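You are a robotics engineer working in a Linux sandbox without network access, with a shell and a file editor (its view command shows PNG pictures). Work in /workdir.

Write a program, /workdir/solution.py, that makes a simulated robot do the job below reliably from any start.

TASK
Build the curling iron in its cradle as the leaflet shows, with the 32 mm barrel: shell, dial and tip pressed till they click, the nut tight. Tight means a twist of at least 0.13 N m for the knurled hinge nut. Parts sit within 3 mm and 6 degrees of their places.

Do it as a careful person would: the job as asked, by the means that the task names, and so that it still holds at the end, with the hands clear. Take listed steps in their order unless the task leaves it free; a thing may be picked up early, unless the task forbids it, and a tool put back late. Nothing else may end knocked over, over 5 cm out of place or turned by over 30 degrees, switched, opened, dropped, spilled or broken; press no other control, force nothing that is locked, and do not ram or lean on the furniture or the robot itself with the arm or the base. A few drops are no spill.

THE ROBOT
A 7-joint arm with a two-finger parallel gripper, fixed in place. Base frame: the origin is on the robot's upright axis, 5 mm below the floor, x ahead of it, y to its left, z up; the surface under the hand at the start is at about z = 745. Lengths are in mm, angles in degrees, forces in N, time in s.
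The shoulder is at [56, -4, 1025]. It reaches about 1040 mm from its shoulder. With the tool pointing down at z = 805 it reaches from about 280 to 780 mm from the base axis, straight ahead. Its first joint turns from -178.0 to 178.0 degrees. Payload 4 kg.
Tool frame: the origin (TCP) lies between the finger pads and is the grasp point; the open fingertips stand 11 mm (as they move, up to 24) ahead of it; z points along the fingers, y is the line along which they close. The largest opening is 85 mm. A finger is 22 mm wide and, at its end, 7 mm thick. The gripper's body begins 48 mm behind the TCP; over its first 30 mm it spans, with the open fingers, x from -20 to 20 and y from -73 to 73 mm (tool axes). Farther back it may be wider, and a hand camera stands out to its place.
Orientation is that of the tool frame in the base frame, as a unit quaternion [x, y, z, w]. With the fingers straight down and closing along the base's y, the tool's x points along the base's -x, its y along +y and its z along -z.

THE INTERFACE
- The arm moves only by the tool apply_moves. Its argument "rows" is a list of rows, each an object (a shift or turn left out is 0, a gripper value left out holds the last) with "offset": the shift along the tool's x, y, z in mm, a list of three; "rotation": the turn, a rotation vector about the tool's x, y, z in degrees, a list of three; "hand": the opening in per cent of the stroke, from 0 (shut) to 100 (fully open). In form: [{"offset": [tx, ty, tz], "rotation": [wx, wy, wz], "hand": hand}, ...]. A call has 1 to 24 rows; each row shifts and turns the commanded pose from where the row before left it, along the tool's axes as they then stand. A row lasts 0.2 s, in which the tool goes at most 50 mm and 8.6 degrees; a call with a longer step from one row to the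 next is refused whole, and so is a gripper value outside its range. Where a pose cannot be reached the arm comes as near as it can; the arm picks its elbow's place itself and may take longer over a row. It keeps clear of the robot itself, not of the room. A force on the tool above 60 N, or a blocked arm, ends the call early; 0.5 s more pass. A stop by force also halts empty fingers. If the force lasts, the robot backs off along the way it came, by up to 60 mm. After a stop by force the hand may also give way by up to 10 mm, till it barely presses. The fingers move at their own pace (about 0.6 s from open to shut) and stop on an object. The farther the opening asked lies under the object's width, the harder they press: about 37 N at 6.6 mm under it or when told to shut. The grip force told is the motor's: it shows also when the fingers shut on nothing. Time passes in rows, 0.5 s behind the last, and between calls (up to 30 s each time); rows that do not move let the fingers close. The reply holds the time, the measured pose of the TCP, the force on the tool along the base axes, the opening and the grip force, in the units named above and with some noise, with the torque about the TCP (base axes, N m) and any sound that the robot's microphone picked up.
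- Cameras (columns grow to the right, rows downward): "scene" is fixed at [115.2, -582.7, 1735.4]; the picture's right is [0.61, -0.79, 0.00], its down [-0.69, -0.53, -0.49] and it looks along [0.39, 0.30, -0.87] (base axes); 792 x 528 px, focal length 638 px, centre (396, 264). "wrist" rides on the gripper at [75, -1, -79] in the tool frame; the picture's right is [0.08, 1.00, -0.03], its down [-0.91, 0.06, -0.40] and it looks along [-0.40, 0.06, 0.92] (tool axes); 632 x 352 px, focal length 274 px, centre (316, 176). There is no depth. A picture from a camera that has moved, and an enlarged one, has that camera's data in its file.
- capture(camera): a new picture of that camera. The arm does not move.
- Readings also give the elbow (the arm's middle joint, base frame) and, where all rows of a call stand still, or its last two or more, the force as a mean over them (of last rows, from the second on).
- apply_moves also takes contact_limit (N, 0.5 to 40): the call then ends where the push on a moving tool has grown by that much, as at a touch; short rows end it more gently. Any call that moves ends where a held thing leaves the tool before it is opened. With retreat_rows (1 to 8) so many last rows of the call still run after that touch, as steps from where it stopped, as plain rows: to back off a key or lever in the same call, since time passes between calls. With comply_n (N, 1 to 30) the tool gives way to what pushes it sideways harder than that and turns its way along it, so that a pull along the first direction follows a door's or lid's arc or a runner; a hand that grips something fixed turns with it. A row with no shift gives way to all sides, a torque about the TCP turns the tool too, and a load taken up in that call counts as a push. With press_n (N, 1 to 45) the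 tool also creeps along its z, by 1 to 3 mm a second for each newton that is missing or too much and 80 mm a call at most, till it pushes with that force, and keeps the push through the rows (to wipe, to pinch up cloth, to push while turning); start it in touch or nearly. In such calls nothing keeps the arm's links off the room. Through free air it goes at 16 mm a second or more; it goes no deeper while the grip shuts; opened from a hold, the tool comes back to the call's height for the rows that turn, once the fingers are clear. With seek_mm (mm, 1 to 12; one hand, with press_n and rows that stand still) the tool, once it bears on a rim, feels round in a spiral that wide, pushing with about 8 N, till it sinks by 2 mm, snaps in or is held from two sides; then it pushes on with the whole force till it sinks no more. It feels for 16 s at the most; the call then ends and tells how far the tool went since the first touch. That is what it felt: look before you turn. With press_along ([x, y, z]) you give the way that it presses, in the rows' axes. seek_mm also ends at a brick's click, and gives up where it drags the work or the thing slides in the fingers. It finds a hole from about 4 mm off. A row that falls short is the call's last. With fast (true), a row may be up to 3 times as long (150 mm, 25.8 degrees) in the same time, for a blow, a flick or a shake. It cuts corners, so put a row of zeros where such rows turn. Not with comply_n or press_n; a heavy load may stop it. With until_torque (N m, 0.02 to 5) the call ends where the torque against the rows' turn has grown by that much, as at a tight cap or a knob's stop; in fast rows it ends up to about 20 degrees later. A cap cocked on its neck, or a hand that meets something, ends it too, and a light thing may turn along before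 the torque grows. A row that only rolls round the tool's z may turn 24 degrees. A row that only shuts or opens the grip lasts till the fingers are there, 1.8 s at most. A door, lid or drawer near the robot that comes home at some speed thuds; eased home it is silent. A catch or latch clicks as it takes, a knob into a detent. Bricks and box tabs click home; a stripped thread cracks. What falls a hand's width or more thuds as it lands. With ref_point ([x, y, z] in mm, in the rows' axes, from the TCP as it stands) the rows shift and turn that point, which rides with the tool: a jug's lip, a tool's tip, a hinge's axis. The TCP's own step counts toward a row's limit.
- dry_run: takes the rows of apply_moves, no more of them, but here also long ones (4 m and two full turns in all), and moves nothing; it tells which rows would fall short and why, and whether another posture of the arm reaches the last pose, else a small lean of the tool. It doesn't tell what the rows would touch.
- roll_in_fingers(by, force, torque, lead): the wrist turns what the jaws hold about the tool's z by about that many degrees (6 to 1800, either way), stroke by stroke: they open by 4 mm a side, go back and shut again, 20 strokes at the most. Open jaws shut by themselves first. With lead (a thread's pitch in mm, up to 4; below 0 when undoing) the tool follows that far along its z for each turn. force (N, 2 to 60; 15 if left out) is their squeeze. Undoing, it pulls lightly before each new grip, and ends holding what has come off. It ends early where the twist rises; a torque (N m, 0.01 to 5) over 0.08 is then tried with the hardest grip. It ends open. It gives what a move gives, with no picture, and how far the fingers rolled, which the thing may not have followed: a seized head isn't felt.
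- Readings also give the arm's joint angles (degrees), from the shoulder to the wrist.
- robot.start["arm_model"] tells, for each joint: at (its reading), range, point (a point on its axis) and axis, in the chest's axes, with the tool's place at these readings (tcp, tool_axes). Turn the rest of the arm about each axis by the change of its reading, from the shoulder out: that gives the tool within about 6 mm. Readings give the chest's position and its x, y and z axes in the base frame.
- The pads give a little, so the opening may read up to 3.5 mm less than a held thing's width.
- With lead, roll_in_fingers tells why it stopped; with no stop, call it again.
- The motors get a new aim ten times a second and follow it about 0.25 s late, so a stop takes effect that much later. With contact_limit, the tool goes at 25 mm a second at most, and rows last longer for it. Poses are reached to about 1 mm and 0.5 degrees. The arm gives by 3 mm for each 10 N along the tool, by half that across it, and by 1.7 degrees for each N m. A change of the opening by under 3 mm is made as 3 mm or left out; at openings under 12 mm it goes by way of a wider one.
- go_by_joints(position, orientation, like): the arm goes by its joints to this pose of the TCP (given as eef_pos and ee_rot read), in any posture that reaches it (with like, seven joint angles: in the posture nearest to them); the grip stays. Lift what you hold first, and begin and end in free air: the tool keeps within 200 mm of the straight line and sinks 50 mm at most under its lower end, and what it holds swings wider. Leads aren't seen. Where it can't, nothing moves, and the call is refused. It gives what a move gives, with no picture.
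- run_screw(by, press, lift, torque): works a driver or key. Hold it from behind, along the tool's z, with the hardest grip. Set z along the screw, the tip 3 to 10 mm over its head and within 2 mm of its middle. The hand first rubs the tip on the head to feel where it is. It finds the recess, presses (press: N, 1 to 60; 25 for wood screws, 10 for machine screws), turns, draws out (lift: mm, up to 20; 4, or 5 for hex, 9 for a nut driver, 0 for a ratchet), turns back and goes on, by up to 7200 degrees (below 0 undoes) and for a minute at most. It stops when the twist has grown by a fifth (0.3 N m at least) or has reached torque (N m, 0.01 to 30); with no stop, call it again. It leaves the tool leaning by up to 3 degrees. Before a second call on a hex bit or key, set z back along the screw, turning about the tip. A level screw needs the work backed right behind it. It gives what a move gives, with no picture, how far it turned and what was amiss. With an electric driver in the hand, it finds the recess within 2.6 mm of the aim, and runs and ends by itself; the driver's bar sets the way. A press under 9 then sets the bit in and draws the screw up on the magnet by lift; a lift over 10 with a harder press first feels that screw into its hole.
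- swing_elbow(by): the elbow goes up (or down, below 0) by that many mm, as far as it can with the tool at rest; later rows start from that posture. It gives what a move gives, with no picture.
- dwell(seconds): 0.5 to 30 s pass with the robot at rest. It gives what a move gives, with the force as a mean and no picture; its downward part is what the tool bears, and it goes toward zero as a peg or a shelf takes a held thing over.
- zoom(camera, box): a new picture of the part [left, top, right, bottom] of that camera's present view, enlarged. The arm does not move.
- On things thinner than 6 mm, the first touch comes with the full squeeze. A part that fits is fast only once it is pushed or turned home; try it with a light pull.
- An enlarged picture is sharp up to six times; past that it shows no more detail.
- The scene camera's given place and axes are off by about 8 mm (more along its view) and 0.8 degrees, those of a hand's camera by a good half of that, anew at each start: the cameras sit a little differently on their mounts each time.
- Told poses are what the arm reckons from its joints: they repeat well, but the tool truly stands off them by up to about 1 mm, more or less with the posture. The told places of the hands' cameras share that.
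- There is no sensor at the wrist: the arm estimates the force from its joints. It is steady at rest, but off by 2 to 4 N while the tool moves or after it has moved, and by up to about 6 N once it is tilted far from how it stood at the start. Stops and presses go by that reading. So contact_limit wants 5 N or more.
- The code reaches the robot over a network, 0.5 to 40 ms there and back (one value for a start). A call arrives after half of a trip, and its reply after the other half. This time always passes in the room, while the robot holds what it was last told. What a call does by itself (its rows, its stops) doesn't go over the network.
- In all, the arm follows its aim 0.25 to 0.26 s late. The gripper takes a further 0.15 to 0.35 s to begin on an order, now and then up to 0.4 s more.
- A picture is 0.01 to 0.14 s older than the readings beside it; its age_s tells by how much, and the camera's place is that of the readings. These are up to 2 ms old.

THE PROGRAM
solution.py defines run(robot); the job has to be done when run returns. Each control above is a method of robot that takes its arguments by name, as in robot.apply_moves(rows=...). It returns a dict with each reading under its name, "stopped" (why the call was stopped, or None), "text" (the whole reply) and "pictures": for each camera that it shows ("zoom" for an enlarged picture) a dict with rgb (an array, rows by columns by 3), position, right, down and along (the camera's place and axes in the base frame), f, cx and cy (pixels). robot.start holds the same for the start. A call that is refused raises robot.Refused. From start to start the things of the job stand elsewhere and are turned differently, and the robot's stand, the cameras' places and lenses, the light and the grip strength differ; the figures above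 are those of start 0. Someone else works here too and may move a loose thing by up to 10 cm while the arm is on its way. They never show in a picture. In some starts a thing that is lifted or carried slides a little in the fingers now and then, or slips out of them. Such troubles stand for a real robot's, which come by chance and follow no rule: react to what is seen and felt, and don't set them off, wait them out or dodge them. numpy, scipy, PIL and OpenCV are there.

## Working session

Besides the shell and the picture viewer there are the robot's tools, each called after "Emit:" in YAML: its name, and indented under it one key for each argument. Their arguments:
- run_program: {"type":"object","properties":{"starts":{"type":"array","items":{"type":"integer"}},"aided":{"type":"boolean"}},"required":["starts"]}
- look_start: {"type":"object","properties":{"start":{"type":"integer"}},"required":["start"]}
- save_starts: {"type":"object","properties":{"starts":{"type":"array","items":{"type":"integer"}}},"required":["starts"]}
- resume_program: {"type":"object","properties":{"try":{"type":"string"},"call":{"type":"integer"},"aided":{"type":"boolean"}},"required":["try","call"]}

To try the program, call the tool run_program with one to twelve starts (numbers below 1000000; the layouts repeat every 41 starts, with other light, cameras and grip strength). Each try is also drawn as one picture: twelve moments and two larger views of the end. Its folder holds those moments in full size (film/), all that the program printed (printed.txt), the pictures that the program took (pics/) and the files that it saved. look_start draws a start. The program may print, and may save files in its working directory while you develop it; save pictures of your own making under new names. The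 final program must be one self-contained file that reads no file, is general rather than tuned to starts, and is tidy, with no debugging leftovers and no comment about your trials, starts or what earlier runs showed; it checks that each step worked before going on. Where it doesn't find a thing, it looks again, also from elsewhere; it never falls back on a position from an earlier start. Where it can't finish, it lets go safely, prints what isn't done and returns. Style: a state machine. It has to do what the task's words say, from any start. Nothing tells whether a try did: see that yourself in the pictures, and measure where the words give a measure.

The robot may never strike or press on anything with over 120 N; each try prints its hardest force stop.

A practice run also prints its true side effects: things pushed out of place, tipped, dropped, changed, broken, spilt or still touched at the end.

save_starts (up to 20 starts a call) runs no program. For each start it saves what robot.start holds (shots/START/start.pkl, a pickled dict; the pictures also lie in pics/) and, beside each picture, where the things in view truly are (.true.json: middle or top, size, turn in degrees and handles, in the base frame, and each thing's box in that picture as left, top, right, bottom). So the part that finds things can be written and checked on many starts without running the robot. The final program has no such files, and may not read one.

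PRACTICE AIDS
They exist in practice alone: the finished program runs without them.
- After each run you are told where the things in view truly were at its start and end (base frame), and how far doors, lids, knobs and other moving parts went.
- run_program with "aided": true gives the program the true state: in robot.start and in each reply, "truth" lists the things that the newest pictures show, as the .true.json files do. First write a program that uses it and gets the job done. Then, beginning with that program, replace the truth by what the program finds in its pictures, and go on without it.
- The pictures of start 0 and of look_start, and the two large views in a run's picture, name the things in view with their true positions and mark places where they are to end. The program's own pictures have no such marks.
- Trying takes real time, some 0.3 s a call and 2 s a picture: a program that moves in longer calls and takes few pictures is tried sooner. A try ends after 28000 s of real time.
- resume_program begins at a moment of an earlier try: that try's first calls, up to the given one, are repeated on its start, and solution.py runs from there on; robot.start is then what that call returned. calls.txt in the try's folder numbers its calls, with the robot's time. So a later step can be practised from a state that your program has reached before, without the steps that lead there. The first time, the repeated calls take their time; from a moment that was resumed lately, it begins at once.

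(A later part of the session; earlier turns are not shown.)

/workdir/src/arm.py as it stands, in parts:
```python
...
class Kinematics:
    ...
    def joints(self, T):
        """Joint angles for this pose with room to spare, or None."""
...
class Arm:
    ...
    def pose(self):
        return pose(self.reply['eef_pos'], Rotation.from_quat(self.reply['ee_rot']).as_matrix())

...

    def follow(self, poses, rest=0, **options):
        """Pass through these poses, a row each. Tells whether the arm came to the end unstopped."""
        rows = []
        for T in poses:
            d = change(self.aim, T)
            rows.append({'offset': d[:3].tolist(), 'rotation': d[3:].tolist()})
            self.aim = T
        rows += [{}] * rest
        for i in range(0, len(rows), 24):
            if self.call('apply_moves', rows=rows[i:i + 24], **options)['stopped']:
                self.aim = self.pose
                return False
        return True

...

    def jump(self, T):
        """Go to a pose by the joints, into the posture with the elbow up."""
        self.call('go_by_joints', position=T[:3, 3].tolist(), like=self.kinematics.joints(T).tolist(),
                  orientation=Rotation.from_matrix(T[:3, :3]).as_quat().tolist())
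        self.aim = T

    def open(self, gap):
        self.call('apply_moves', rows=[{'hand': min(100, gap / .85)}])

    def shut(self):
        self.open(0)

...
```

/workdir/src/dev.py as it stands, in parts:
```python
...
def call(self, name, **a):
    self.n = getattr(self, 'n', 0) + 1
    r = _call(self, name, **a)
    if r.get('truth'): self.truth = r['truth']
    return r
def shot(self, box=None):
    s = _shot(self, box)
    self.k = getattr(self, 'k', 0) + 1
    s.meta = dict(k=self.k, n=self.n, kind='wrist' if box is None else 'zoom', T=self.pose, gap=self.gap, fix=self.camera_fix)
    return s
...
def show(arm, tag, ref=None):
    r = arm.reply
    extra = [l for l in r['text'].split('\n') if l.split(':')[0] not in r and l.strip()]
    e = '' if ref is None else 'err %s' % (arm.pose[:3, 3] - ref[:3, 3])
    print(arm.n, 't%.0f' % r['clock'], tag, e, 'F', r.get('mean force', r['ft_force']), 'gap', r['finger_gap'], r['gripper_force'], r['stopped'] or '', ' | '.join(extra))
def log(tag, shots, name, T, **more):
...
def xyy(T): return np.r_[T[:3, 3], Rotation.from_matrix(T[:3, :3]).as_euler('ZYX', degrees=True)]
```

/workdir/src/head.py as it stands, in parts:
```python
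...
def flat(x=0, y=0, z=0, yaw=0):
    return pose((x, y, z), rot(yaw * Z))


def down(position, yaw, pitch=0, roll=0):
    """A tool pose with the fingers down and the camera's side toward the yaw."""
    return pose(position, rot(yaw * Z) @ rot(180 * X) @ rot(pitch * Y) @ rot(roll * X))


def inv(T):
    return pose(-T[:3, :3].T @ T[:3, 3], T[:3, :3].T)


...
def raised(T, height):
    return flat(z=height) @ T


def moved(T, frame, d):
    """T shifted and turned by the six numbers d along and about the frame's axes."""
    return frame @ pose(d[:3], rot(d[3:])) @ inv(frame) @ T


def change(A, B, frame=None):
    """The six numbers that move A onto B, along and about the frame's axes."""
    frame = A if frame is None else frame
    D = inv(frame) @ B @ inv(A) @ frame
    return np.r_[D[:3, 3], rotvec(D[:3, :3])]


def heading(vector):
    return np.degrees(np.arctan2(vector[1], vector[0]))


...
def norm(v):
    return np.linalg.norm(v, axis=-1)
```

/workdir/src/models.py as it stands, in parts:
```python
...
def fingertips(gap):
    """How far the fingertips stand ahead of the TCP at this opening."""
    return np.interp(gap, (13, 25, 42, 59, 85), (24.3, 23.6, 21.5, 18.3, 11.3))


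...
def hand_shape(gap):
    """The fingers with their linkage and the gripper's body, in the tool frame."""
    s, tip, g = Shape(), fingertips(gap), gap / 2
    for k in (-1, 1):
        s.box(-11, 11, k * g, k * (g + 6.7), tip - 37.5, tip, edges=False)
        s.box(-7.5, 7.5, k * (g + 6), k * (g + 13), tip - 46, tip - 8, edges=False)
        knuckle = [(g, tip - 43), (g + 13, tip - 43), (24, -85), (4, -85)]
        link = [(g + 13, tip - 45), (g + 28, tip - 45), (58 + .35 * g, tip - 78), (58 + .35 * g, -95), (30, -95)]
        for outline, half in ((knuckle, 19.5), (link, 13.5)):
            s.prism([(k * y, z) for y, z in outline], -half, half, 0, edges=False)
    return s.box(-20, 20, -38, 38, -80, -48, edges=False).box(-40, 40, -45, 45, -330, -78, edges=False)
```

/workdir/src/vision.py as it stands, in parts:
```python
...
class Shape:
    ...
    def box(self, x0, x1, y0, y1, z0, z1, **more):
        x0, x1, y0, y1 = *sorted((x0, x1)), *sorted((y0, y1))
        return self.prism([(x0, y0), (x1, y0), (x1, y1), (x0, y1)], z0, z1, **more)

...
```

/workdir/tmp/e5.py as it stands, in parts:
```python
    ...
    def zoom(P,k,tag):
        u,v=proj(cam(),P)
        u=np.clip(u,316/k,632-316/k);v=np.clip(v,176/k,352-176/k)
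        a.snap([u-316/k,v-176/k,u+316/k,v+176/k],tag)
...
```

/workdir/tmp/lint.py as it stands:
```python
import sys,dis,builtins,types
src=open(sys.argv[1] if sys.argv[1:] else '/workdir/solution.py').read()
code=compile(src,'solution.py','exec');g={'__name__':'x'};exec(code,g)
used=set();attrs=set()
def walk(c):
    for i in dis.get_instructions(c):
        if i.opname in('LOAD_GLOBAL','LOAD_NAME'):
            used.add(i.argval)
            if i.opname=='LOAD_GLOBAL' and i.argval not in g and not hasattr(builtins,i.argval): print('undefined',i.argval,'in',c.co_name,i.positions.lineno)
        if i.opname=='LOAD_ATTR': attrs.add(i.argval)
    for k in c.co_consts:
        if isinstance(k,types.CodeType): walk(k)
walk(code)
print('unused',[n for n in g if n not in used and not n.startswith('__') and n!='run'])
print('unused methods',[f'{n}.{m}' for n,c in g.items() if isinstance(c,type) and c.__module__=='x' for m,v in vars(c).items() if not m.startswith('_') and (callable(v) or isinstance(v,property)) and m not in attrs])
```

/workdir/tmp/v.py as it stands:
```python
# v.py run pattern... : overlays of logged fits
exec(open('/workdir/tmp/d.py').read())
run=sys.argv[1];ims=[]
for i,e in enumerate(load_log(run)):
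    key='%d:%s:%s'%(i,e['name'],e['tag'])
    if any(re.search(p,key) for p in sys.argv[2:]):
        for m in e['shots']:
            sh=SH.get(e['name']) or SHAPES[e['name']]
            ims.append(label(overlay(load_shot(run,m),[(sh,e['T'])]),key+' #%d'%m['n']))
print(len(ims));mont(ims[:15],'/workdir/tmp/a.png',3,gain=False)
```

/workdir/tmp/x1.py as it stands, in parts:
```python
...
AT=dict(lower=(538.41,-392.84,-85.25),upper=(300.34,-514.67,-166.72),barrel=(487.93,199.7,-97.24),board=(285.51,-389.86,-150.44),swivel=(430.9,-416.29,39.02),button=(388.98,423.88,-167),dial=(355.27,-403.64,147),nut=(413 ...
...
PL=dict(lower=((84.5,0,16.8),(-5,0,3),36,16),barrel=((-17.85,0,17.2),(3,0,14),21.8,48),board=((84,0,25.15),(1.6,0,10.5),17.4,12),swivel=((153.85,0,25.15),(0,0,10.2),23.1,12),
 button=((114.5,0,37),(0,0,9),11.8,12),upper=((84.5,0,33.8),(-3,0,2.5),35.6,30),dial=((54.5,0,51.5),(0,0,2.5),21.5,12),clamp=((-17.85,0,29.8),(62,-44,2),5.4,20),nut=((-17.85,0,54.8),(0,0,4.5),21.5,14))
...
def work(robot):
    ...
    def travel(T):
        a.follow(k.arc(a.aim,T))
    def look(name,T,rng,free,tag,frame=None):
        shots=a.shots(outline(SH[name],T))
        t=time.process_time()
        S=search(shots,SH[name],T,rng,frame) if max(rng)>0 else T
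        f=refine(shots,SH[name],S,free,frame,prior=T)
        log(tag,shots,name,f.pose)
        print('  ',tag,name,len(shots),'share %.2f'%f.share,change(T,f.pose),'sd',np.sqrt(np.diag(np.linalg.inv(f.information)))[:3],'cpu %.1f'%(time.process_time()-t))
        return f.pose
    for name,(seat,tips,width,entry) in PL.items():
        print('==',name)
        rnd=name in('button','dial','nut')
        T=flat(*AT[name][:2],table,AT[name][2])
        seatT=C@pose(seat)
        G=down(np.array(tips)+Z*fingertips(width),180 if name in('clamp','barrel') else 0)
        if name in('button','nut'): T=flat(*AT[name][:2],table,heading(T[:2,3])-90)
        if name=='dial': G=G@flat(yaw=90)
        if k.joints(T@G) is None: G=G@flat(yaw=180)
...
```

View /workdir/tmp/a.png

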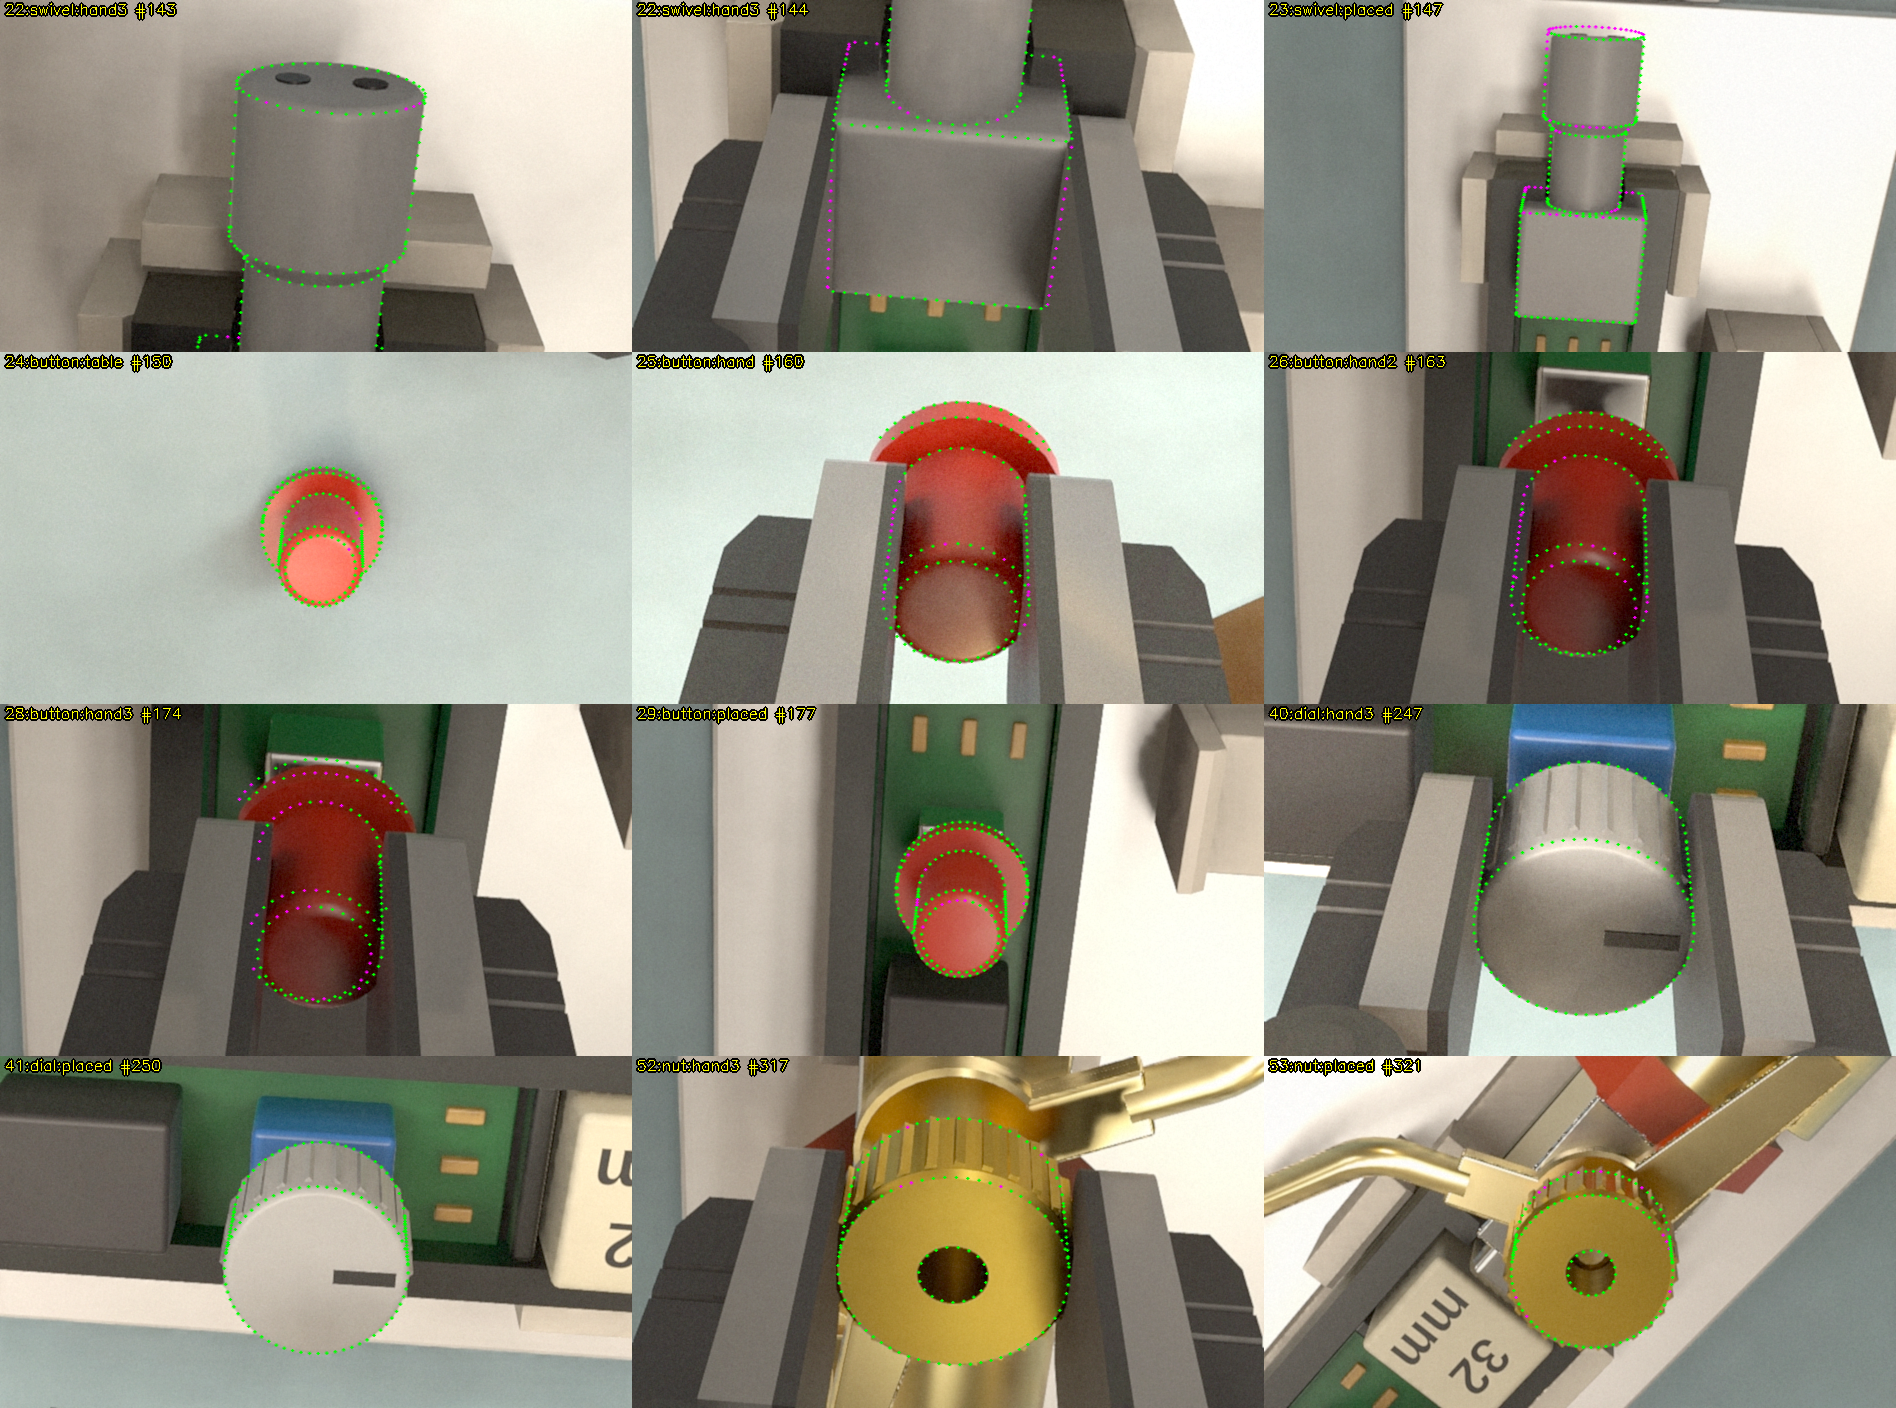

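```bash
cd /workdir; cat > solution.py <<'E'
import numpy as np
def run(robot):
    p0=np.array(robot.start['eef_pos'])
    base={'clock','eef_pos','ee_rot','ft_force','moment','finger_gap','gripper_force','joint angles','elbow','chest position','chest axes','text','pictures','stopped','mean force'}
    def go(tag,name='apply_moves',**k):
        r=getattr(robot,name)(**k)
        print(tag,'t',r['clock'],(np.array(r['eef_pos'])-p0).round(1),r.get('mean force',r['ft_force']),r['finger_gap'],r['stopped'],{k:v for k,v in r.items() if k not in base})
    go('press8',rows=[{}]*10,press_n=8)
    go('still',rows=[{}]*3)
    go('press14',rows=[{}]*10,press_n=14)
    go('still',rows=[{}]*3)
    go('up1',rows=[{'offset':[0,0,-1]}])
    go('up10',rows=[{'offset':[0,0,-10]}])
    go('down',rows=[{'offset':[0,0,4]}]*5,contact_limit=7)
    go('seek',rows=[{}]*3,press_n=10,seek_mm=2)
    go('still',rows=[{}]*3)
    go('dwell','dwell',seconds=1)
    go('open',rows=[{'hand':24}])
    go('up1',rows=[{'offset':[0,0,-1]}])
    go('up30',rows=[{'offset':[0,0,-30]}])
    robot.zoom(camera='wrist',box=[200,120,440,260])
E
```

```text
(no output)
```

Emit:
resume_program:
  try: "010_start14"
  call: 173

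```text
start 14: the program ran to its end; ended at 166 s after 14 calls; force stops 0; side effects: none; picture: runs/011_start14/film.png
truly, at the start (base frame, mm): lower handle shell middle [537.0, -378.0, 763.0], turned -85.0 degrees; medium barrel middle [494.0, 256.0, 755.0], turned 84.0 degrees; control board middle [286.0, -389.0, 756.0], turned -150.0 degrees; cord swivel middle [443.0, -406.0, 747.0], turned 39.0 degrees; power button middle [388.0, 424.0, 748.0], turned -167.0 degrees; iron clamp middle [385.0, -132.0, 752.0], turned 91.0 degrees; upper handle shell middle [301.0, -514.0, 747.0], turned -167.0 degrees; heat dial middle [355.0, -403.0, 745.0], turned 147.0 degrees; knurled hinge nut middle [413.0, 93.0, 745.0], turned 130.0 degrees; cool tip middle [398.0, 364.0, 754.0], turned 175.0 degrees; leaflet middle [785.0, -172.0, 871.0], turned -102.0 degrees
truly, at the end (base frame, mm): lower handle shell middle [506.0, -147.0, 780.0], turned -97.0 degrees; medium barrel middle [524.0, -3.0, 773.0], turned -97.0 degrees; control board middle [504.0, -161.0, 781.0], turned -97.0 degrees; cord swivel middle [495.0, -246.0, 771.0], turned -97.0 degrees; power button middle [501.0, -192.0, 789.0], turned 136.0 degrees; iron clamp middle [385.0, -132.0, 752.0], turned 91.0 degrees; upper handle shell middle [301.0, -514.0, 747.0], turned -167.0 degrees; heat dial middle [355.0, -403.0, 745.0], turned 147.0 degrees; knurled hinge nut middle [413.0, 93.0, 745.0], turned 130.0 degrees; cool tip middle [398.0, 364.0, 754.0], turned 175.0 degrees; leaflet middle [785.0, -172.0, 871.0], turned -102.0 degrees
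press8 t 136.0 [ 0.7 -0.2 -0.4] [0.25, 1.05, 7.58] 12.2 None {"joints allow a turn about the tool's z of": [150.0, -300.0]}
still t 137.1 [ 0.9 -0.2 -0.4] [0.59, 1.0, 7.91] 12.2 None {"joints allow a turn about the tool's z of": [150.0, -300.0]}
press14 t 139.6 [ 1.7 -0.5 -2.5] [-0.64, 1.61, 12.42] 12.2 None {"joints allow a turn about the tool's z of": [150.0, -300.0]}
still t 140.7 [ 1.7 -0.5 -2.5] [-1.44, 1.61, 14.07] 12.2 None {"joints allow a turn about the tool's z of": [150.0, -300.0]}
up1 t 141.4 [ 1.7 -0.5 -2.5] [-0.4, 1.2, 12.2] 12.2 None {"joints allow a turn about the tool's z of": [150.0, -300.0]}
up10 t 142.1 [ 0.3 -0.1  1.4] [-1.2, -0.5, 3.0] 12.2 None {"joints allow a turn about the tool's z of": [150.0, -300.0]}
down t 143.3 [ 0.5 -0.2 -2. ] [2.0, 1.3, 4.6] 12.2 stopped in row 3: the force on the tool changed by as much as was asked; the commanded pose now lies on the row's line, as far along as the tool got {"joints allow a turn about the tool's z of": [150.0, -300.0], 'stopped in row 3': "the force on the tool changed by as much as was asked; the commanded pose now lies on the row's line, as far along as the tool got"}
seek t 160.4 [ 0.3 -1.3 -3.4] [-0.04, 0.94, 10.24] 12.2 None {"joints allow a turn about the tool's z of": [150.0, -300.0], 'the tool went since the first touch': [-0.7, -1.0, -1.1]}
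still t 161.5 [ 0.1 -1.3 -3.4] [0.84, 1.82, 11.09] 12.2 None {"joints allow a turn about the tool's z of": [150.0, -300.0]}
dwell t 163.0 [ 0.  -1.3 -3.4] [0.55, 1.97, 11.16] 12.2 None {}
open t 164.6 [-0.2 -1.2 -3.3] [-0.53, 0.99, 4.41] 20.8 None {"joints allow a turn about the tool's z of": [150.0, -300.0]}
up1 t 165.3 [-2.4 -2.  -6.6] [1.7, 0.9, 3.1] 20.8 None {"joints allow a turn about the tool's z of": [150.0, -300.0]}
up30 t 166.0 [-2.9 -1.9 23.3] [0.3, 1.6, 3.1] 20.8 None {"joints allow a turn about the tool's z of": [150.0, -300.0]}
```

```bash
cd /workdir; python3 - <<'E'
s=open('src/arm.py').read()
i=s.index('    def follow(');j=s.index('    def jump(')
s=s[:i]+'''    def follow(self, poses, **options):
        """Pass through these poses, a row each. Tells whether the arm came to the end unstopped."""
        for i in range(0, len(poses), 24):
            path = [self.aim, *poses[i:i + 24]]
            steps = [change(A, B) for A, B in zip(path, path[1:])]
            rows = [{'offset': d[:3].tolist(), 'rotation': d[3:].tolist()} for d in steps]
            if self.call('apply_moves', rows=rows, **options)['stopped']:
                self.aim = self._stopped_at(path)
                return False
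            self.aim = path[-1]
        off = change(self.aim, self.pose)
        if 'contact_limit' not in options:
            self.aim = moved(self.aim, self.aim, off * (.5 if norm(off[:3]) < 1.2 else .9))
        return True

    def _stopped_at(self, path):
        """Where a stop leaves the aim: on a straight path, as far along it as the tool got."""
        start, way = path[0][:3, 3], path[-1][:3, 3] - path[0][:3, 3]
        if norm(change(path[0], path[-1])[3:]) > 1 or norm(way) < .1:
            return self.pose
        return pose(start + way * ((self.pose[:3, 3] - start) @ way) / (way @ way), path[-1][:3, :3])

    def line(self, T, step=44, **options):
        d = change(self.aim, T)
        n = max(1, int(np.ceil(norm(d[:3]) / step)), int(np.ceil(norm(d[3:]) / 8)))
        return self.follow([moved(self.aim, self.aim, d * (i + 1) / n) for i in range(n)], **options)

    def settle(self, T):
        """Go to a pose, and take up what the readings show to be missing."""
        for _ in range(4):
            self.line(T)
            if norm(T[:3, 3] - self.pose[:3, 3]) < .45:
                break

    def push(self, direction, force):
        """Push till the force is reached, and ease off there."""
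        return not self.line(pose(direction * (12 + .6 * force)) @ self.aim, step=1.6, contact_limit=force)

    def raise_elbow(self):
        if abs(self.reply['joint angles'][2]) > 15:
            self.call('swing_elbow', by=300)

'''+s[j:]
open('src/arm.py','w').write(s)
s=open('src/models.py').read()
s=s.replace("s.box(-11, 11, k * g, k * (g + 6.7), tip - 37.5, tip, edges=False)","s.box(-11.5, 11.5, k * (g - .6), k * (g + 6.7), tip - 37.5, tip + .3, edges=False)")
open('src/models.py','w').write(s)
s=open('src/dev.py').read()
s=s.replace('''    extra = [l for l in r['text'].split('\\n') if l.split(':')[0] not in r and l.strip()]
''','''    base = 'clock eef_pos ee_rot ft_force moment finger_gap gripper_force joint elbow chest mean joints stopped truth'.split()
    extra = [l for l in r['text'].split('\\n') if l.strip() and l.split(':')[0].split()[0] not in base]
''').replace("r['stopped'] or ''","(r['stopped'] or '').replace(\": the force on the tool changed by as much as was asked; the commanded pose now lies on the row's line, as far along as the tool got\", '')")
open('src/dev.py','w').write(s)
s=open('tmp/x1.py').read()
i=s.index('    for name,(seat')
s=s[:i]+'''    def guess(name):
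        a.shot()
        full=dict(lower='lower handle shell',upper='upper handle shell').get(name)
        for t in a.truth:
            if t['name']==full and name=='upper': return flat(*t['centre'][:2],table,t['yaw'])
        return flat(*AT[name][:2],table,AT[name][2])
    PL['tip']=((-174,0,17.95),(0,0,6),31.5,0)
    placed={}
    for name,(seat,tips,width,entry) in PL.items():
        print('==',name)
        rnd=name in('button','dial','nut')
        T=flat(*AT[name][:2],table,AT[name][2])
        seatT=C@pose(seat)
        if name=='button': seatT=placed['board']@pose((30.5,0,12))
        if name=='dial': seatT=placed['board']@pose((-29.6,0,26.3))
        G=down(np.array(tips)+Z*fingertips(width),180 if name in('clamp','barrel') else 0)
        if name in('button','nut'): T=flat(*AT[name][:2],table,heading(T[:2,3])-90)
        if name=='nut': seatT=seatT@flat(yaw=90)
        if name=='dial': G=G@flat(yaw=90)
        if k.joints(T@G) is None: G=G@flat(yaw=180)
        a.open(width+14)
        travel(raised(T@G,100));a.raise_elbow();show(a,'elbow %s'%a.reply['joint angles'],raised(T@G,100))
        if name=='upper':
            for h in (90,80,70,60,50,40,30,25):
                a.line(raised(T@G,h));print(h,xyy(guess(name))[:4])
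            T=guess(name);a.line(raised(T@G,100))
        T=look(name,T,(3,3,0,0,0,0 if rnd else 2),(3,3,.3,.05,.05,.001 if rnd else 2),'table')
        a.line(raised(T@G,40));a.settle(raised(T@G,25))
        a.line(T@G,contact_limit=10);show(a,'down',T@G)
        a.shut();show(a,'shut',T@G)
        H=inv(a.pose)@T
        H=pose((H[0,3]-inv(G)[0,3],0,H[2,3]-inv(G)[2,3]))@inv(G)
        a.line(raised(a.aim,80))
        free=(2,.3,.5,.2,.001,.001) if rnd else (2,.3,.5,.2,1.5,.2)
        goal=seatT@inv(H)
        way=X if name=='tip' else -Z
        way=C[:3,:3]@way
        if name=='tip': entry=15
        before=lambda d:pose(-way*d)@goal
        travel(raised(before(entry),max(5,a.aim[2,3]-before(entry)[2,3])));a.raise_elbow()
        a.line(before(entry+3))
        H2=inv(a.pose)@look(name,a.pose@H,(0,)*6,free,'hand2',a.pose)
        if name=='tip':
            B=look('barrel',placed['barrel'],(0,)*6,(1,1,.5,.01,.3,.5),'hover')
            seatT=B@pose((-156.2,0,.75))
        goal=seatT@inv(H2)
        a.settle(before(entry));show(a,'hover',goal)
        a.line(before(-4),step=4,contact_limit=7);show(a,'touch',goal)
        for F in dict(button=(10,15,22,30),upper=(10,18,26,38),dial=(10,18,26,38),tip=(10,18,26,38),lower=(12,),barrel=(12,),board=(12,),swivel=(12,),clamp=(8,)).get(name,()):
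            a.push(way,F);show(a,'push%d'%F,goal)
        look(name,a.pose@H2,(0,)*6,free,'hand3',a.pose)
        if name=='nut':
            for i in range(5):
                a.call('roll_in_fingers',by=1800,force=20,torque=.2,lead=1);show(a,'roll %s'%a.reply['joint angles'],goal);a.aim=a.pose
                if 'stop' in a.reply['text'] or 'twist' in a.reply['text']: break
        a.open(width+8);show(a,'open',goal)
        U=raised(a.aim,80);a.line(U);show(a,'up',U)
        placed[name]=look(name,seatT,(0,)*6,(2,2,2,.5,.5,.001 if rnd else 1),'placed')
        print('   truth',[(t['centre'],t['yaw'],t['tilt']) for t in a.truth if name in t['name'] and 'thi' not in t['name']])
'''
open('tmp/x2.py','w').write(s)
E
cat src/head.py src/vision.py src/models.py src/arm.py src/dev.py tmp/x2.py > solution.py; python3 tmp/lint.py
```

```text
unused ['re', 'dataclass', 'field', 'wrap', 'leaflet_shape']
unused methods ['Shot.at_height']
```

Emit:
run_program:
  starts: [14]
  aided: true

```text
start 14: the program ran to its end; ended at 487 s after 300 calls; force stops 0; side effects: none; picture: runs/012_start14/film.png
truly, at the start (base frame, mm): lower handle shell middle [537.0, -378.0, 763.0], turned -85.0 degrees; medium barrel middle [494.0, 256.0, 755.0], turned 84.0 degrees; control board middle [286.0, -389.0, 756.0], turned -150.0 degrees; cord swivel middle [443.0, -406.0, 747.0], turned 39.0 degrees; power button middle [388.0, 424.0, 748.0], turned -167.0 degrees; iron clamp middle [385.0, -132.0, 752.0], turned 91.0 degrees; upper handle shell middle [301.0, -514.0, 747.0], turned -167.0 degrees; heat dial middle [355.0, -403.0, 745.0], turned 147.0 degrees; knurled hinge nut middle [413.0, 93.0, 745.0], turned 130.0 degrees; cool tip middle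 [398.0, 364.0, 754.0], turned 175.0 degrees; leaflet middle [785.0, -172.0, 871.0], turned -102.0 degrees
truly, at the end (base frame, mm): lower handle shell middle [507.0, -147.0, 780.0], turned -97.0 degrees; medium barrel middle [523.0, -4.0, 773.0], turned -120.0 degrees; iron clamp middle [498.0, -79.0, 782.0], turned -97.0 degrees; upper handle shell middle [506.0, -161.0, 782.0], turned -97.0 degrees; heat dial middle [510.0, -130.0, 798.0], turned -97.0 degrees; knurled hinge nut middle [518.0, -59.0, 801.0], turned -158.0 degrees; cool tip middle [534.0, 95.0, 772.0], turned 155.0 degrees; thin barrel middle [440.0, 269.0, 753.0], turned 83.0 degrees; thick barrel middle [635.0, 271.0, 758.0], turned 59.0 degrees; leaflet middle [785.0, -172.0, 871.0], turned -102.0 degrees
 2.2] gap 22.4 68.7  
264 t274 touch err [-0.26 -0.29  7.14] F [-1.0, 0.6, 3.4] gap 22.4 68.9 stopped in row 4 
   hand3 nut 1 share 0.99 [-0.31 -0.1   0.11 -0.   -0.    0.  ] sd [0.23 0.08 0.32] cpu 0.0
266 t337 roll [27.6, 46.9, 57.5, 103.3, -47.6, 57.2, -167.2] err [-1.76  0.91  4.14] F [-0.26, 0.52, 4.61] gap 33.9 0.1  fingers rolled: 930.0 | strokes: 6
267 t409 roll [27.7, 47.2, 57.5, 102.9, -47.1, 57.3, -168.2] err [-1.06 -0.49  3.24] F [0.68, -0.09, 3.09] gap 33.3 0.2  fingers rolled: 900.0 | strokes: 6
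268 t448 roll [16.5, 39.9, 36.6, 102.0, -29.9, 48.3, -97.9] err [ 0.04 -0.29  3.14] F [-0.79, 0.78, 2.97] gap 33.9 0.0 the twist at the wrist rose to the torque asked for fingers rolled: 322.0 | strokes: 4
269 t448 open err [ 0.04 -0.29  3.14] F [-0.69, 0.77, 2.99] gap 29.1 0.1  
270 t449 up err [ 0.1 -0.8  1. ] F [0.5, 1.5, 2.1] gap 29.1 0.1  
   placed nut 1 share 0.99 [-0.68 -1.66  3.93  0.09  0.2  -0.  ] sd [0.2  0.26 0.78] cpu 0.0
   truth [([517.0, -59.0, 801.0], -158.0, 0)]
== tip
274 t456 elbow [54.2, 35.8, 11.5, 91.8, -8.6, 53.3, -157.2] err [-1.15 -0.76 -0.7 ] F [0.6, 1.1, 2.5] gap 45.1 0.1  out of reach, approached as far as the arm can: row 1
   table tip 1 share 0.94 [ 0.09 -0.22 -0.03  0.    0.01 -0.04] sd [0.09 0.05 0.24] cpu 0.0
280 t461 down err [-0.21 -0.28  0.33] F [1.4, -0.2, 1.5] gap 45.1 0.0  
281 t463 shut err [0.39 0.02 0.23] F [0.26, -0.04, 1.87] gap 30.7 68.4  
   hand2 tip 1 share 0.91 [-0.15 -0.33  0.35 -0.03  0.52 -0.05] sd [0.18 0.08 0.2 ] cpu 0.0
   hover barrel 2 share 0.88 [ 0.17 -0.06  0.07  0.    0.11  0.41] sd [0.21 0.44 0.42] cpu 0.0
291 t471 hover err [ 1.29 15.07  0.53] F [-1.2, 1.0, 1.4] gap 30.7 68.4  
292 t473 touch err [ 0.19 -1.13  0.03] F [0.4, 5.2, -0.1] gap 30.7 68.3  heard: snap
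293 t475 push10 err [-0.31 -0.93  0.53] F [-0.5, 2.8, -0.1] gap 30.7 68.4 stopped in row 7 
294 t477 push18 err [ 0.09 -0.93  0.03] F [0.4, 1.6, 3.4] gap 30.7 68.7 stopped in row 10 
295 t480 push26 err [-0.01 -1.03  0.33] F [0.2, 3.8, 2.3] gap 30.7 69.0 stopped in row 13 
296 t485 push38 err [-1.21 -1.23  2.63] F [1.3, 4.4, 1.1] gap 30.7 68.6 stopped in row 19 
   hand3 tip 1 share 0.73 [-0.36 -0.05 -0.09 -0.01 -0.07 -0.02] sd [0.22 0.09 0.25] cpu 0.0
298 t486 open err [-1.31 -3.03  3.13] F [0.28, 1.37, 1.49] gap 39.7 0.0  
299 t487 up err [-1.85 -2.67  3.73] F [1.8, 0.5, 0.4] gap 39.7 0.1  
   placed tip 1 share 0.78 [ 0.74 -0.68 -0.44  0.01 -0.05  0.43] sd [0.24 0.14 0.42] cpu 0.0
   truth [([534.0, 95.0, 772.0], 155.0, 90)]
```

```bash
cd /workdir; cut -c1-200 runs/012_start14/printed.txt | sed 's/ sd \[.*//' | grep -v -E " (open|shut|up) err" | head -120
```

```text
== lower
3 t6 elbow [-39.3, 50.8, -0.2, 61.3, -0.1, 68.2, -45.8] err [ 0.4  -0.14 -0.44] F [-0.4, -0.7, 1.5] gap 50.6 0.1  
   table lower 3 share 0.98 [ 0.09 -0.23  0.19  0.   -0.02  0.03]
12 t12 down err [-0.77  0.16 -1.23] F [0.9, 0.6, 2.4] gap 49.9 0.0  
   hand2 lower 3 share 0.98 [ 0.04 -0.09  0.73 -0.05 -0.18 -0.32]
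20 t18 hover err [-0.04 -0.16 15.76] F [0.7, 0.4, 3.9] gap 35.8 68.3  
21 t19 touch err [ 0.16 -0.66 10.56] F [0.7, -0.6, 1.7] gap 35.8 68.2 stopped in row 4 
22 t22 push12 err [0.56 0.14 0.96] F [-1.0, 0.9, 2.8] gap 35.8 68.2 stopped in row 10 
   hand3 lower 3 share 0.98 [ 0.33 -0.12 -0.32 -0.03 -0.01 -0.04]
   placed lower 3 share 0.96 [ 0.25  0.8   0.65  0.03 -0.25 -0.02]
   truth [([507.0, -146.0, 780.0], -97.0, 0)]
== barrel
33 t31 elbow [10.3, 34.5, -21.7, 95.4, 14.9, 53.2, 45.3] err [ 0.35 -0.12 -0.09] F [0.4, -1.7, 0.9] gap 35.8 0.1  out of reach, approached as far as the arm can: row 1
   table barrel 2 share 0.99 [ 0.07  0.56  0.03 -0.01 -0.   -0.01]
39 t35 down err [ 0.3   0.02 -0.02] F [2.6, 0.3, 1.5] gap 35.8 0.0  
   hand2 barrel 3 share 0.98 [-0.05  0.01  0.25 -0.08 -0.07  0.31]
48 t44 hover err [ 0.25 -0.05 48.24] F [1.4, 0.3, 1.4] gap 22.1 68.3  
49 t48 touch err [ 0.15 -0.75  0.64] F [-1.0, 0.2, 4.9] gap 22.1 68.6 stopped in row 14 
50 t49 push12 err [0.35 0.05 0.74] F [0.2, 0.5, 1.4] gap 22.1 68.5 stopped in row 6 
   hand3 barrel 3 share 0.98 [-0.21  0.04 -0.07 -0.    0.23  0.07]
   placed barrel 2 share 0.98 [ 0.56 -0.23  0.51 -0.05 -0.03 -0.05]
   truth [([523.0, -3.0, 773.0], -97.0, 90)]
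== board
61 t61 elbow [-44.5, 31.3, 23.3, 101.0, -15.2, 51.0, -76.0] err [-0.42 -0.05  0.96] F [-0.2, 0.6, 2.4] gap 30.4 0.1  out of reach, approached as far as the arm can: row 1
   table board 2 share 0.99 [-0.07 -0.1   0.6  -0.01  0.    0.02]
69 t66 down err [ 0.47  0.53 -0.24] F [2.1, 0.2, -2.0] gap 30.4 0.0  
   hand2 board 2 share 0.96 [ 0.   -0.07 -0.08  0.02  0.08  0.08]
78 t76 hover err [-0.13  0.33 11.82] F [-0.5, -0.1, 0.2] gap 17.9 68.4  
79 t78 touch err [0.37 0.63 0.32] F [-1.8, -0.3, 4.4] gap 17.9 68.6 stopped in row 4 
80 t79 push12 err [0.57 0.63 0.22] F [-0.8, -1.9, 3.4] gap 17.9 68.3 stopped in row 6 
   hand3 board 2 share 0.97 [-0.55 -0.04 -0.06 -0.03  0.42 -0.09]
   placed board 2 share 0.98 [-0.87  0.5  -0.17 -0.24  0.4  -0.29]
   truth [([506.0, -159.0, 781.0], -97.0, 0)]
== swivel
89 t88 elbow [-58.8, 44.3, -19.6, 76.2, 15.5, 62.1, 76.4] err [ 0.4  -0.21 -0.21] F [0.9, 0.4, 1.6] gap 37.8 0.1  out of reach, approached as far as the arm can: row 1
   table swivel 1 share 0.92 [ 0.28  0.31 -0.1  -0.    0.   -0.49]
96 t93 down err [-0.73 -0.63 -0.11] F [0.5, 2.2, 2.7] gap 37.8 0.1  
   hand2 swivel 2 share 0.92 [-0.41 -0.07  0.7   0.    0.71  0.04]
107 t103 hover err [ 0.76  0.25 12.01] F [0.1, 0.0, 2.1] gap 23.7 68.8  
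108 t105 touch err [-0.44 -0.15  0.61] F [1.2, 0.7, 2.5] gap 23.7 68.8 stopped in row 5 
109 t107 push12 err [ 0.06 -0.25  0.51] F [1.4, 1.9, 3.4] gap 23.7 68.3 stopped in row 5 
   hand3 swivel 2 share 0.92 [-0.04  0.04  0.09  0.03 -0.17  0.07]
   placed swivel 1 share 0.80 [ 1.52  0.33  2.72 -0.09  0.81  0.17]
   truth [([495.0, -245.0, 772.0], -97.0, 4)]
== button
116 t115 elbow [55.3, 39.7, 5.5, 82.3, -3.9, 58.3, -91.5] err [-0.48 -0.78  1.  ] F [-0.6, -0.8, 3.0] gap 25.9 0.0  
   table button 1 share 0.99 [-0.45 -0.16 -0.03  0.    0.   -0.  ]
123 t120 down err [ 0.66  0.23 -0.17] F [-0.7, -0.6, 3.4] gap 25.9 0.0  
   hand2 button 1 share 0.95 [ 0.01 -0.77  0.09 -0.09 -0.    0.  ]
133 t131 hover err [ 0.08  0.35 12.05] F [1.4, 0.8, 1.4] gap 12.2 68.7  
134 t132 touch err [0.38 0.05 7.45] F [-1.2, -0.3, 3.3] gap 12.2 68.2 stopped in row 3 
135 t134 push10 err [0.58 0.05 7.45] F [-0.8, 2.1, 4.2] gap 12.2 68.5 stopped in row 5 
136 t136 push15 err [ 0.68 -0.15  7.35] F [-1.4, 1.4, 3.1] gap 12.2 69.2 stopped in row 8 
137 t138 push22 err [ 0.58 -0.15  7.25] F [-1.6, 0.2, 4.2] gap 12.2 68.6 stopped in row 10 
138 t141 push30 err [0.78 0.05 3.15] F [-1.0, 0.9, 6.2] gap 12.2 68.8 stopped in row 14 
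   hand3 button 1 share 0.92 [ 0.31  0.51  0.25  0.09 -0.    0.  ]
   placed button 1 share 0.96 [ 0.4   0.87  3.73  0.57 -0.02 -0.  ]
   truth [([503.0, -190.0, 788.0], 137.0, 1)]
== upper
145 t149 elbow [-56.5, 44.9, 15.8, 75.1, -12.6, 61.9, -92.8] err [ 0.24 -0.12 -0.99] F [0.3, 0.8, 2.5] gap 49.3 0.2  out of reach, approached as far as the arm can: row 1
90 [ 301.  -514.   738.2 -167. ]
80 [ 301.  -514.   738.2 -167. ]
70 [ 301.  -514.   738.2 -167. ]
60 [ 301.  -514.   738.2 -167. ]
50 [ 301.  -514.   738.2 -167. ]
40 [ 301.  -514.   738.2 -167. ]
30 [ 301.  -514.   738.2 -167. ]
25 [ 301.  -514.   738.2 -167. ]
   table upper 2 share 0.99 [ 0.66  0.22  0.31 -0.   -0.01  0.33]
171 t163 down err [-0.13  0.67  0.8 ] F [1.8, 0.8, 2.0] gap 49.3 0.0  
   hand2 upper 3 share 0.92 [-0.01 -0.57  1.92 -0.1   0.01  0.01]
182 t174 hover err [ 0.01 -0.29 30.38] F [1.1, 0.8, 2.6] gap 35.8 68.8  
183 t176 touch err [ 0.41 -0.39 10.28] F [-0.7, -0.3, 3.3] gap 35.8 68.4 stopped in row 7 
184 t178 push10 err [ 0.11 -1.19  9.18] F [-1.6, 2.1, 4.7] gap 35.8 68.3 stopped in row 6 
185 t180 push18 err [ 0.21 -0.59  7.58] F [0.2, 0.1, 4.4] gap 35.8 68.3 stopped in row 10 
186 t183 push26 err [ 0.11 -1.09  7.18] F [-0.5, 0.7, 7.0] gap 35.8 69.1 stopped in row 11 
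187 t186 push38 err [ 0.11 -1.09  6.68] F [-1.4, -2.3, 4.4] gap 35.8 68.5 stopped in row 14 
   hand3 upper 3 share 0.93 [-0.2  -0.01  0.51 -0.01 -1.27 -0.08]
   placed upper 2 share 0.97 [ 1.32  0.46  4.88 -0.41 -1.83 -0.49]
   truth [([506.0, -161.0, 785.0], -97.0, 3)]
== dial
197 t198 elbow [-66.0, 38.0, -19.3, 90.4, 14.4, 54.0, 98.6] err [-0.17  0.14  1.2 ] F [-1.1, 0.2, 1.9] gap 35.5 0.1  out of reach, approached as far as the arm can: row 1
   table dial 1 share 0.91 [ 0.09 -0.11 -0.13 -0.   -0.   -0.  ]
203 t203 down err [-0.15 -0.   -0.48] F [0.1, 0.3, 3.9] gap 35.5 0.0  
   hand2 dial 1 share 1.00 [-0.03  0.34 -0.33  0.    0.01  0.  ]
214 t218 hover err [-0.28 -0.11 11.61] F [-0.2, 1.3, 2.1] gap 21.8 69.0  
215 t219 touch err [-0.28 -0.21  2.81] F [-2.8, -0.1, 3.4] gap 21.8 68.3 stopped in row 4 
216 t221 push10 err [ 0.82 -0.31  2.91] F [-0.3, 0.3, 4.1] gap 21.8 68.8 stopped in row 5 
217 t223 push18 err [ 0.72 -0.11  2.81] F [-2.1, 2.5, 4.1] gap 21.8 68.6 stopped in row 8 
218 t225 push26 err [ 0.82 -0.11  0.41] F [0.0, 2.0, 6.0] gap 21.8 68.9 stopped in row 10 
219 t229 push38 err [ 1.12 -0.51  0.41] F [0.6, 0.8, 5.7] gap 21.8 68.8 stopped in row 14 
   hand3 dial 1 share 1.00 [-0.04  0.17 -0.03  0.   -0.    0.  ]
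   placed dial 1 share 1.00 [ 0.54  0.88  1.1   0.17 -0.07  0.  ]
   truth [([510.0, -130.0, 798.0], -97.0, 0)]
== clamp
225 t236 elbow [-24.1, 23.2, -12.2, 116.9, 7.4, 40.5, -82.0] err [-0.15  0.53 -0.2 ] F [1.3, -0.3, 2.1] gap 18.9 0.0  
   table clamp 2 share 0.76 [ 0.18 -0.    0.01  0.    0.   -0.04]
231 t240 down err [-0.29  0.27  0.1 ] F [-0.1, 0.1, 1.6] gap 18.9 0.1  
   hand2 clamp 3 share 0.87 [ 0.01 -0.47  0.76  0.01  0.42  0.07]
240 t251 hover err [ 0.16 -0.13 20.23] F [-0.9, -2.6, 1.5] gap 5.8 66.5  
241 t253 touch err [ 0.26 -0.43  0.73] F [-1.1, -0.1, 2.0] gap 5.8 66.6 stopped in row 7 
242 t254 push8 err [ 0.16 -0.43  0.63] F [-1.1, 1.4, 2.8] gap 5.8 66.7 stopped in row 4 
   hand3 clamp 3 share 0.88 [-0.53  0.09  0.5   0.01  0.32 -0.05]
   placed clamp 3 share 0.90 [ 0.25  1.33 -0.1   0.49 -0.62 -0.06]
   truth [([499.0, -78.0, 782.0], -97.0, 3)]
== nut
253 t264 elbow [33.7, 23.4, 25.2, 117.5, -14.4, 42.1, -76.8] err [ 0.07 -0.64 -0.5 ] F [1.4, 1.4, 2.0] gap 35.8 0.0  out of reach, approached as far as the arm can: row 1
   table nut 1 share 0.95 [-0.2   0.01 -0.02 -0.   -0.    0.  ]
257 t267 down err [ 0.   -0.04 -0.18] F [0.8, 0.9, 2.0] gap 35.8 0.2  
   hand2 nut 1 share 0.99 [-0.17 -0.08  0.01 -0.01 -0.    0.  ]
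263 t273 hover err [-0.06  0.01 14.34] F [0.2, 0.2, 2.2] gap 22.4 68.7  
264 t274 touch err [-0.26 -0.29  7.14] F [-1.0, 0.6, 3.4] gap 22.4 68.9 stopped in row 4 
   hand3 nut 1 share 0.99 [-0.31 -0.1   0.11 -0.   -0.    0.  ]
266 t337 roll [27.6, 46.9, 57.5, 103.3, -47.6, 57.2, -167.2] err [-1.76  0.91  4.14] F [-0.26, 0.52, 4.61] gap 33.9 0.1  fingers rolled: 930.0 | strokes: 6
267 t409 roll [27.7, 47.2, 57.5, 102.9, -47.1, 57.3, -168.2] err [-1.06 -0.49  3.24] F [0.68, -0.09, 3.09] gap 33.3 0.2  fingers rolled: 900.0 | strokes: 6
268 t448 roll [16.5, 39.9, 36.6, 102.0, -29.9, 48.3, -97.9] err [ 0.04 -0.29  3.14] F [-0.79, 0.78, 2.97] gap 33.9 0.0 the twist at the wrist rose to the torque asked for fingers rolled: 322.0 | strok
   placed nut 1 share 0.99 [-0.68 -1.66  3.93  0.09  0.2  -0.  ]
   truth [([517.0, -59.0, 801.0], -158.0, 0)]
== tip
274 t456 elbow [54.2, 35.8, 11.5, 91.8, -8.6, 53.3, -157.2] err [-1.15 -0.76 -0.7 ] F [0.6, 1.1, 2.5] gap 45.1 0.1  out of reach, approached as far as the arm can: row 1
```

```bash
cd /workdir; python3 tmp/v.py 12 'button:(hand3|placed)' 'upper:(hand3|placed)' 'dial:(hand3|placed)' 'tip:(hand2|placed)' ; python3 - <<'E'
import cv2,numpy as np
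L=cv2.imread('tmp/leaf.png')
c=[L[700:1000,150:480],L[720:960,700:1030],L[1100:1400,1050:1450],L[720:960,1200:1530]]
c=[cv2.resize(x,(int(x.shape[1]*420/x.shape[0]),420),interpolation=cv2.INTER_CUBIC) for x in c]
b=np.hstack(c);a=cv2.imread('tmp/a.png');b=cv2.resize(b,(a.shape[1],int(b.shape[0]*a.shape[1]/b.shape[1])))
cv2.imwrite('tmp/a.png',np.vstack([a,b]))
E
```

```text
11
```

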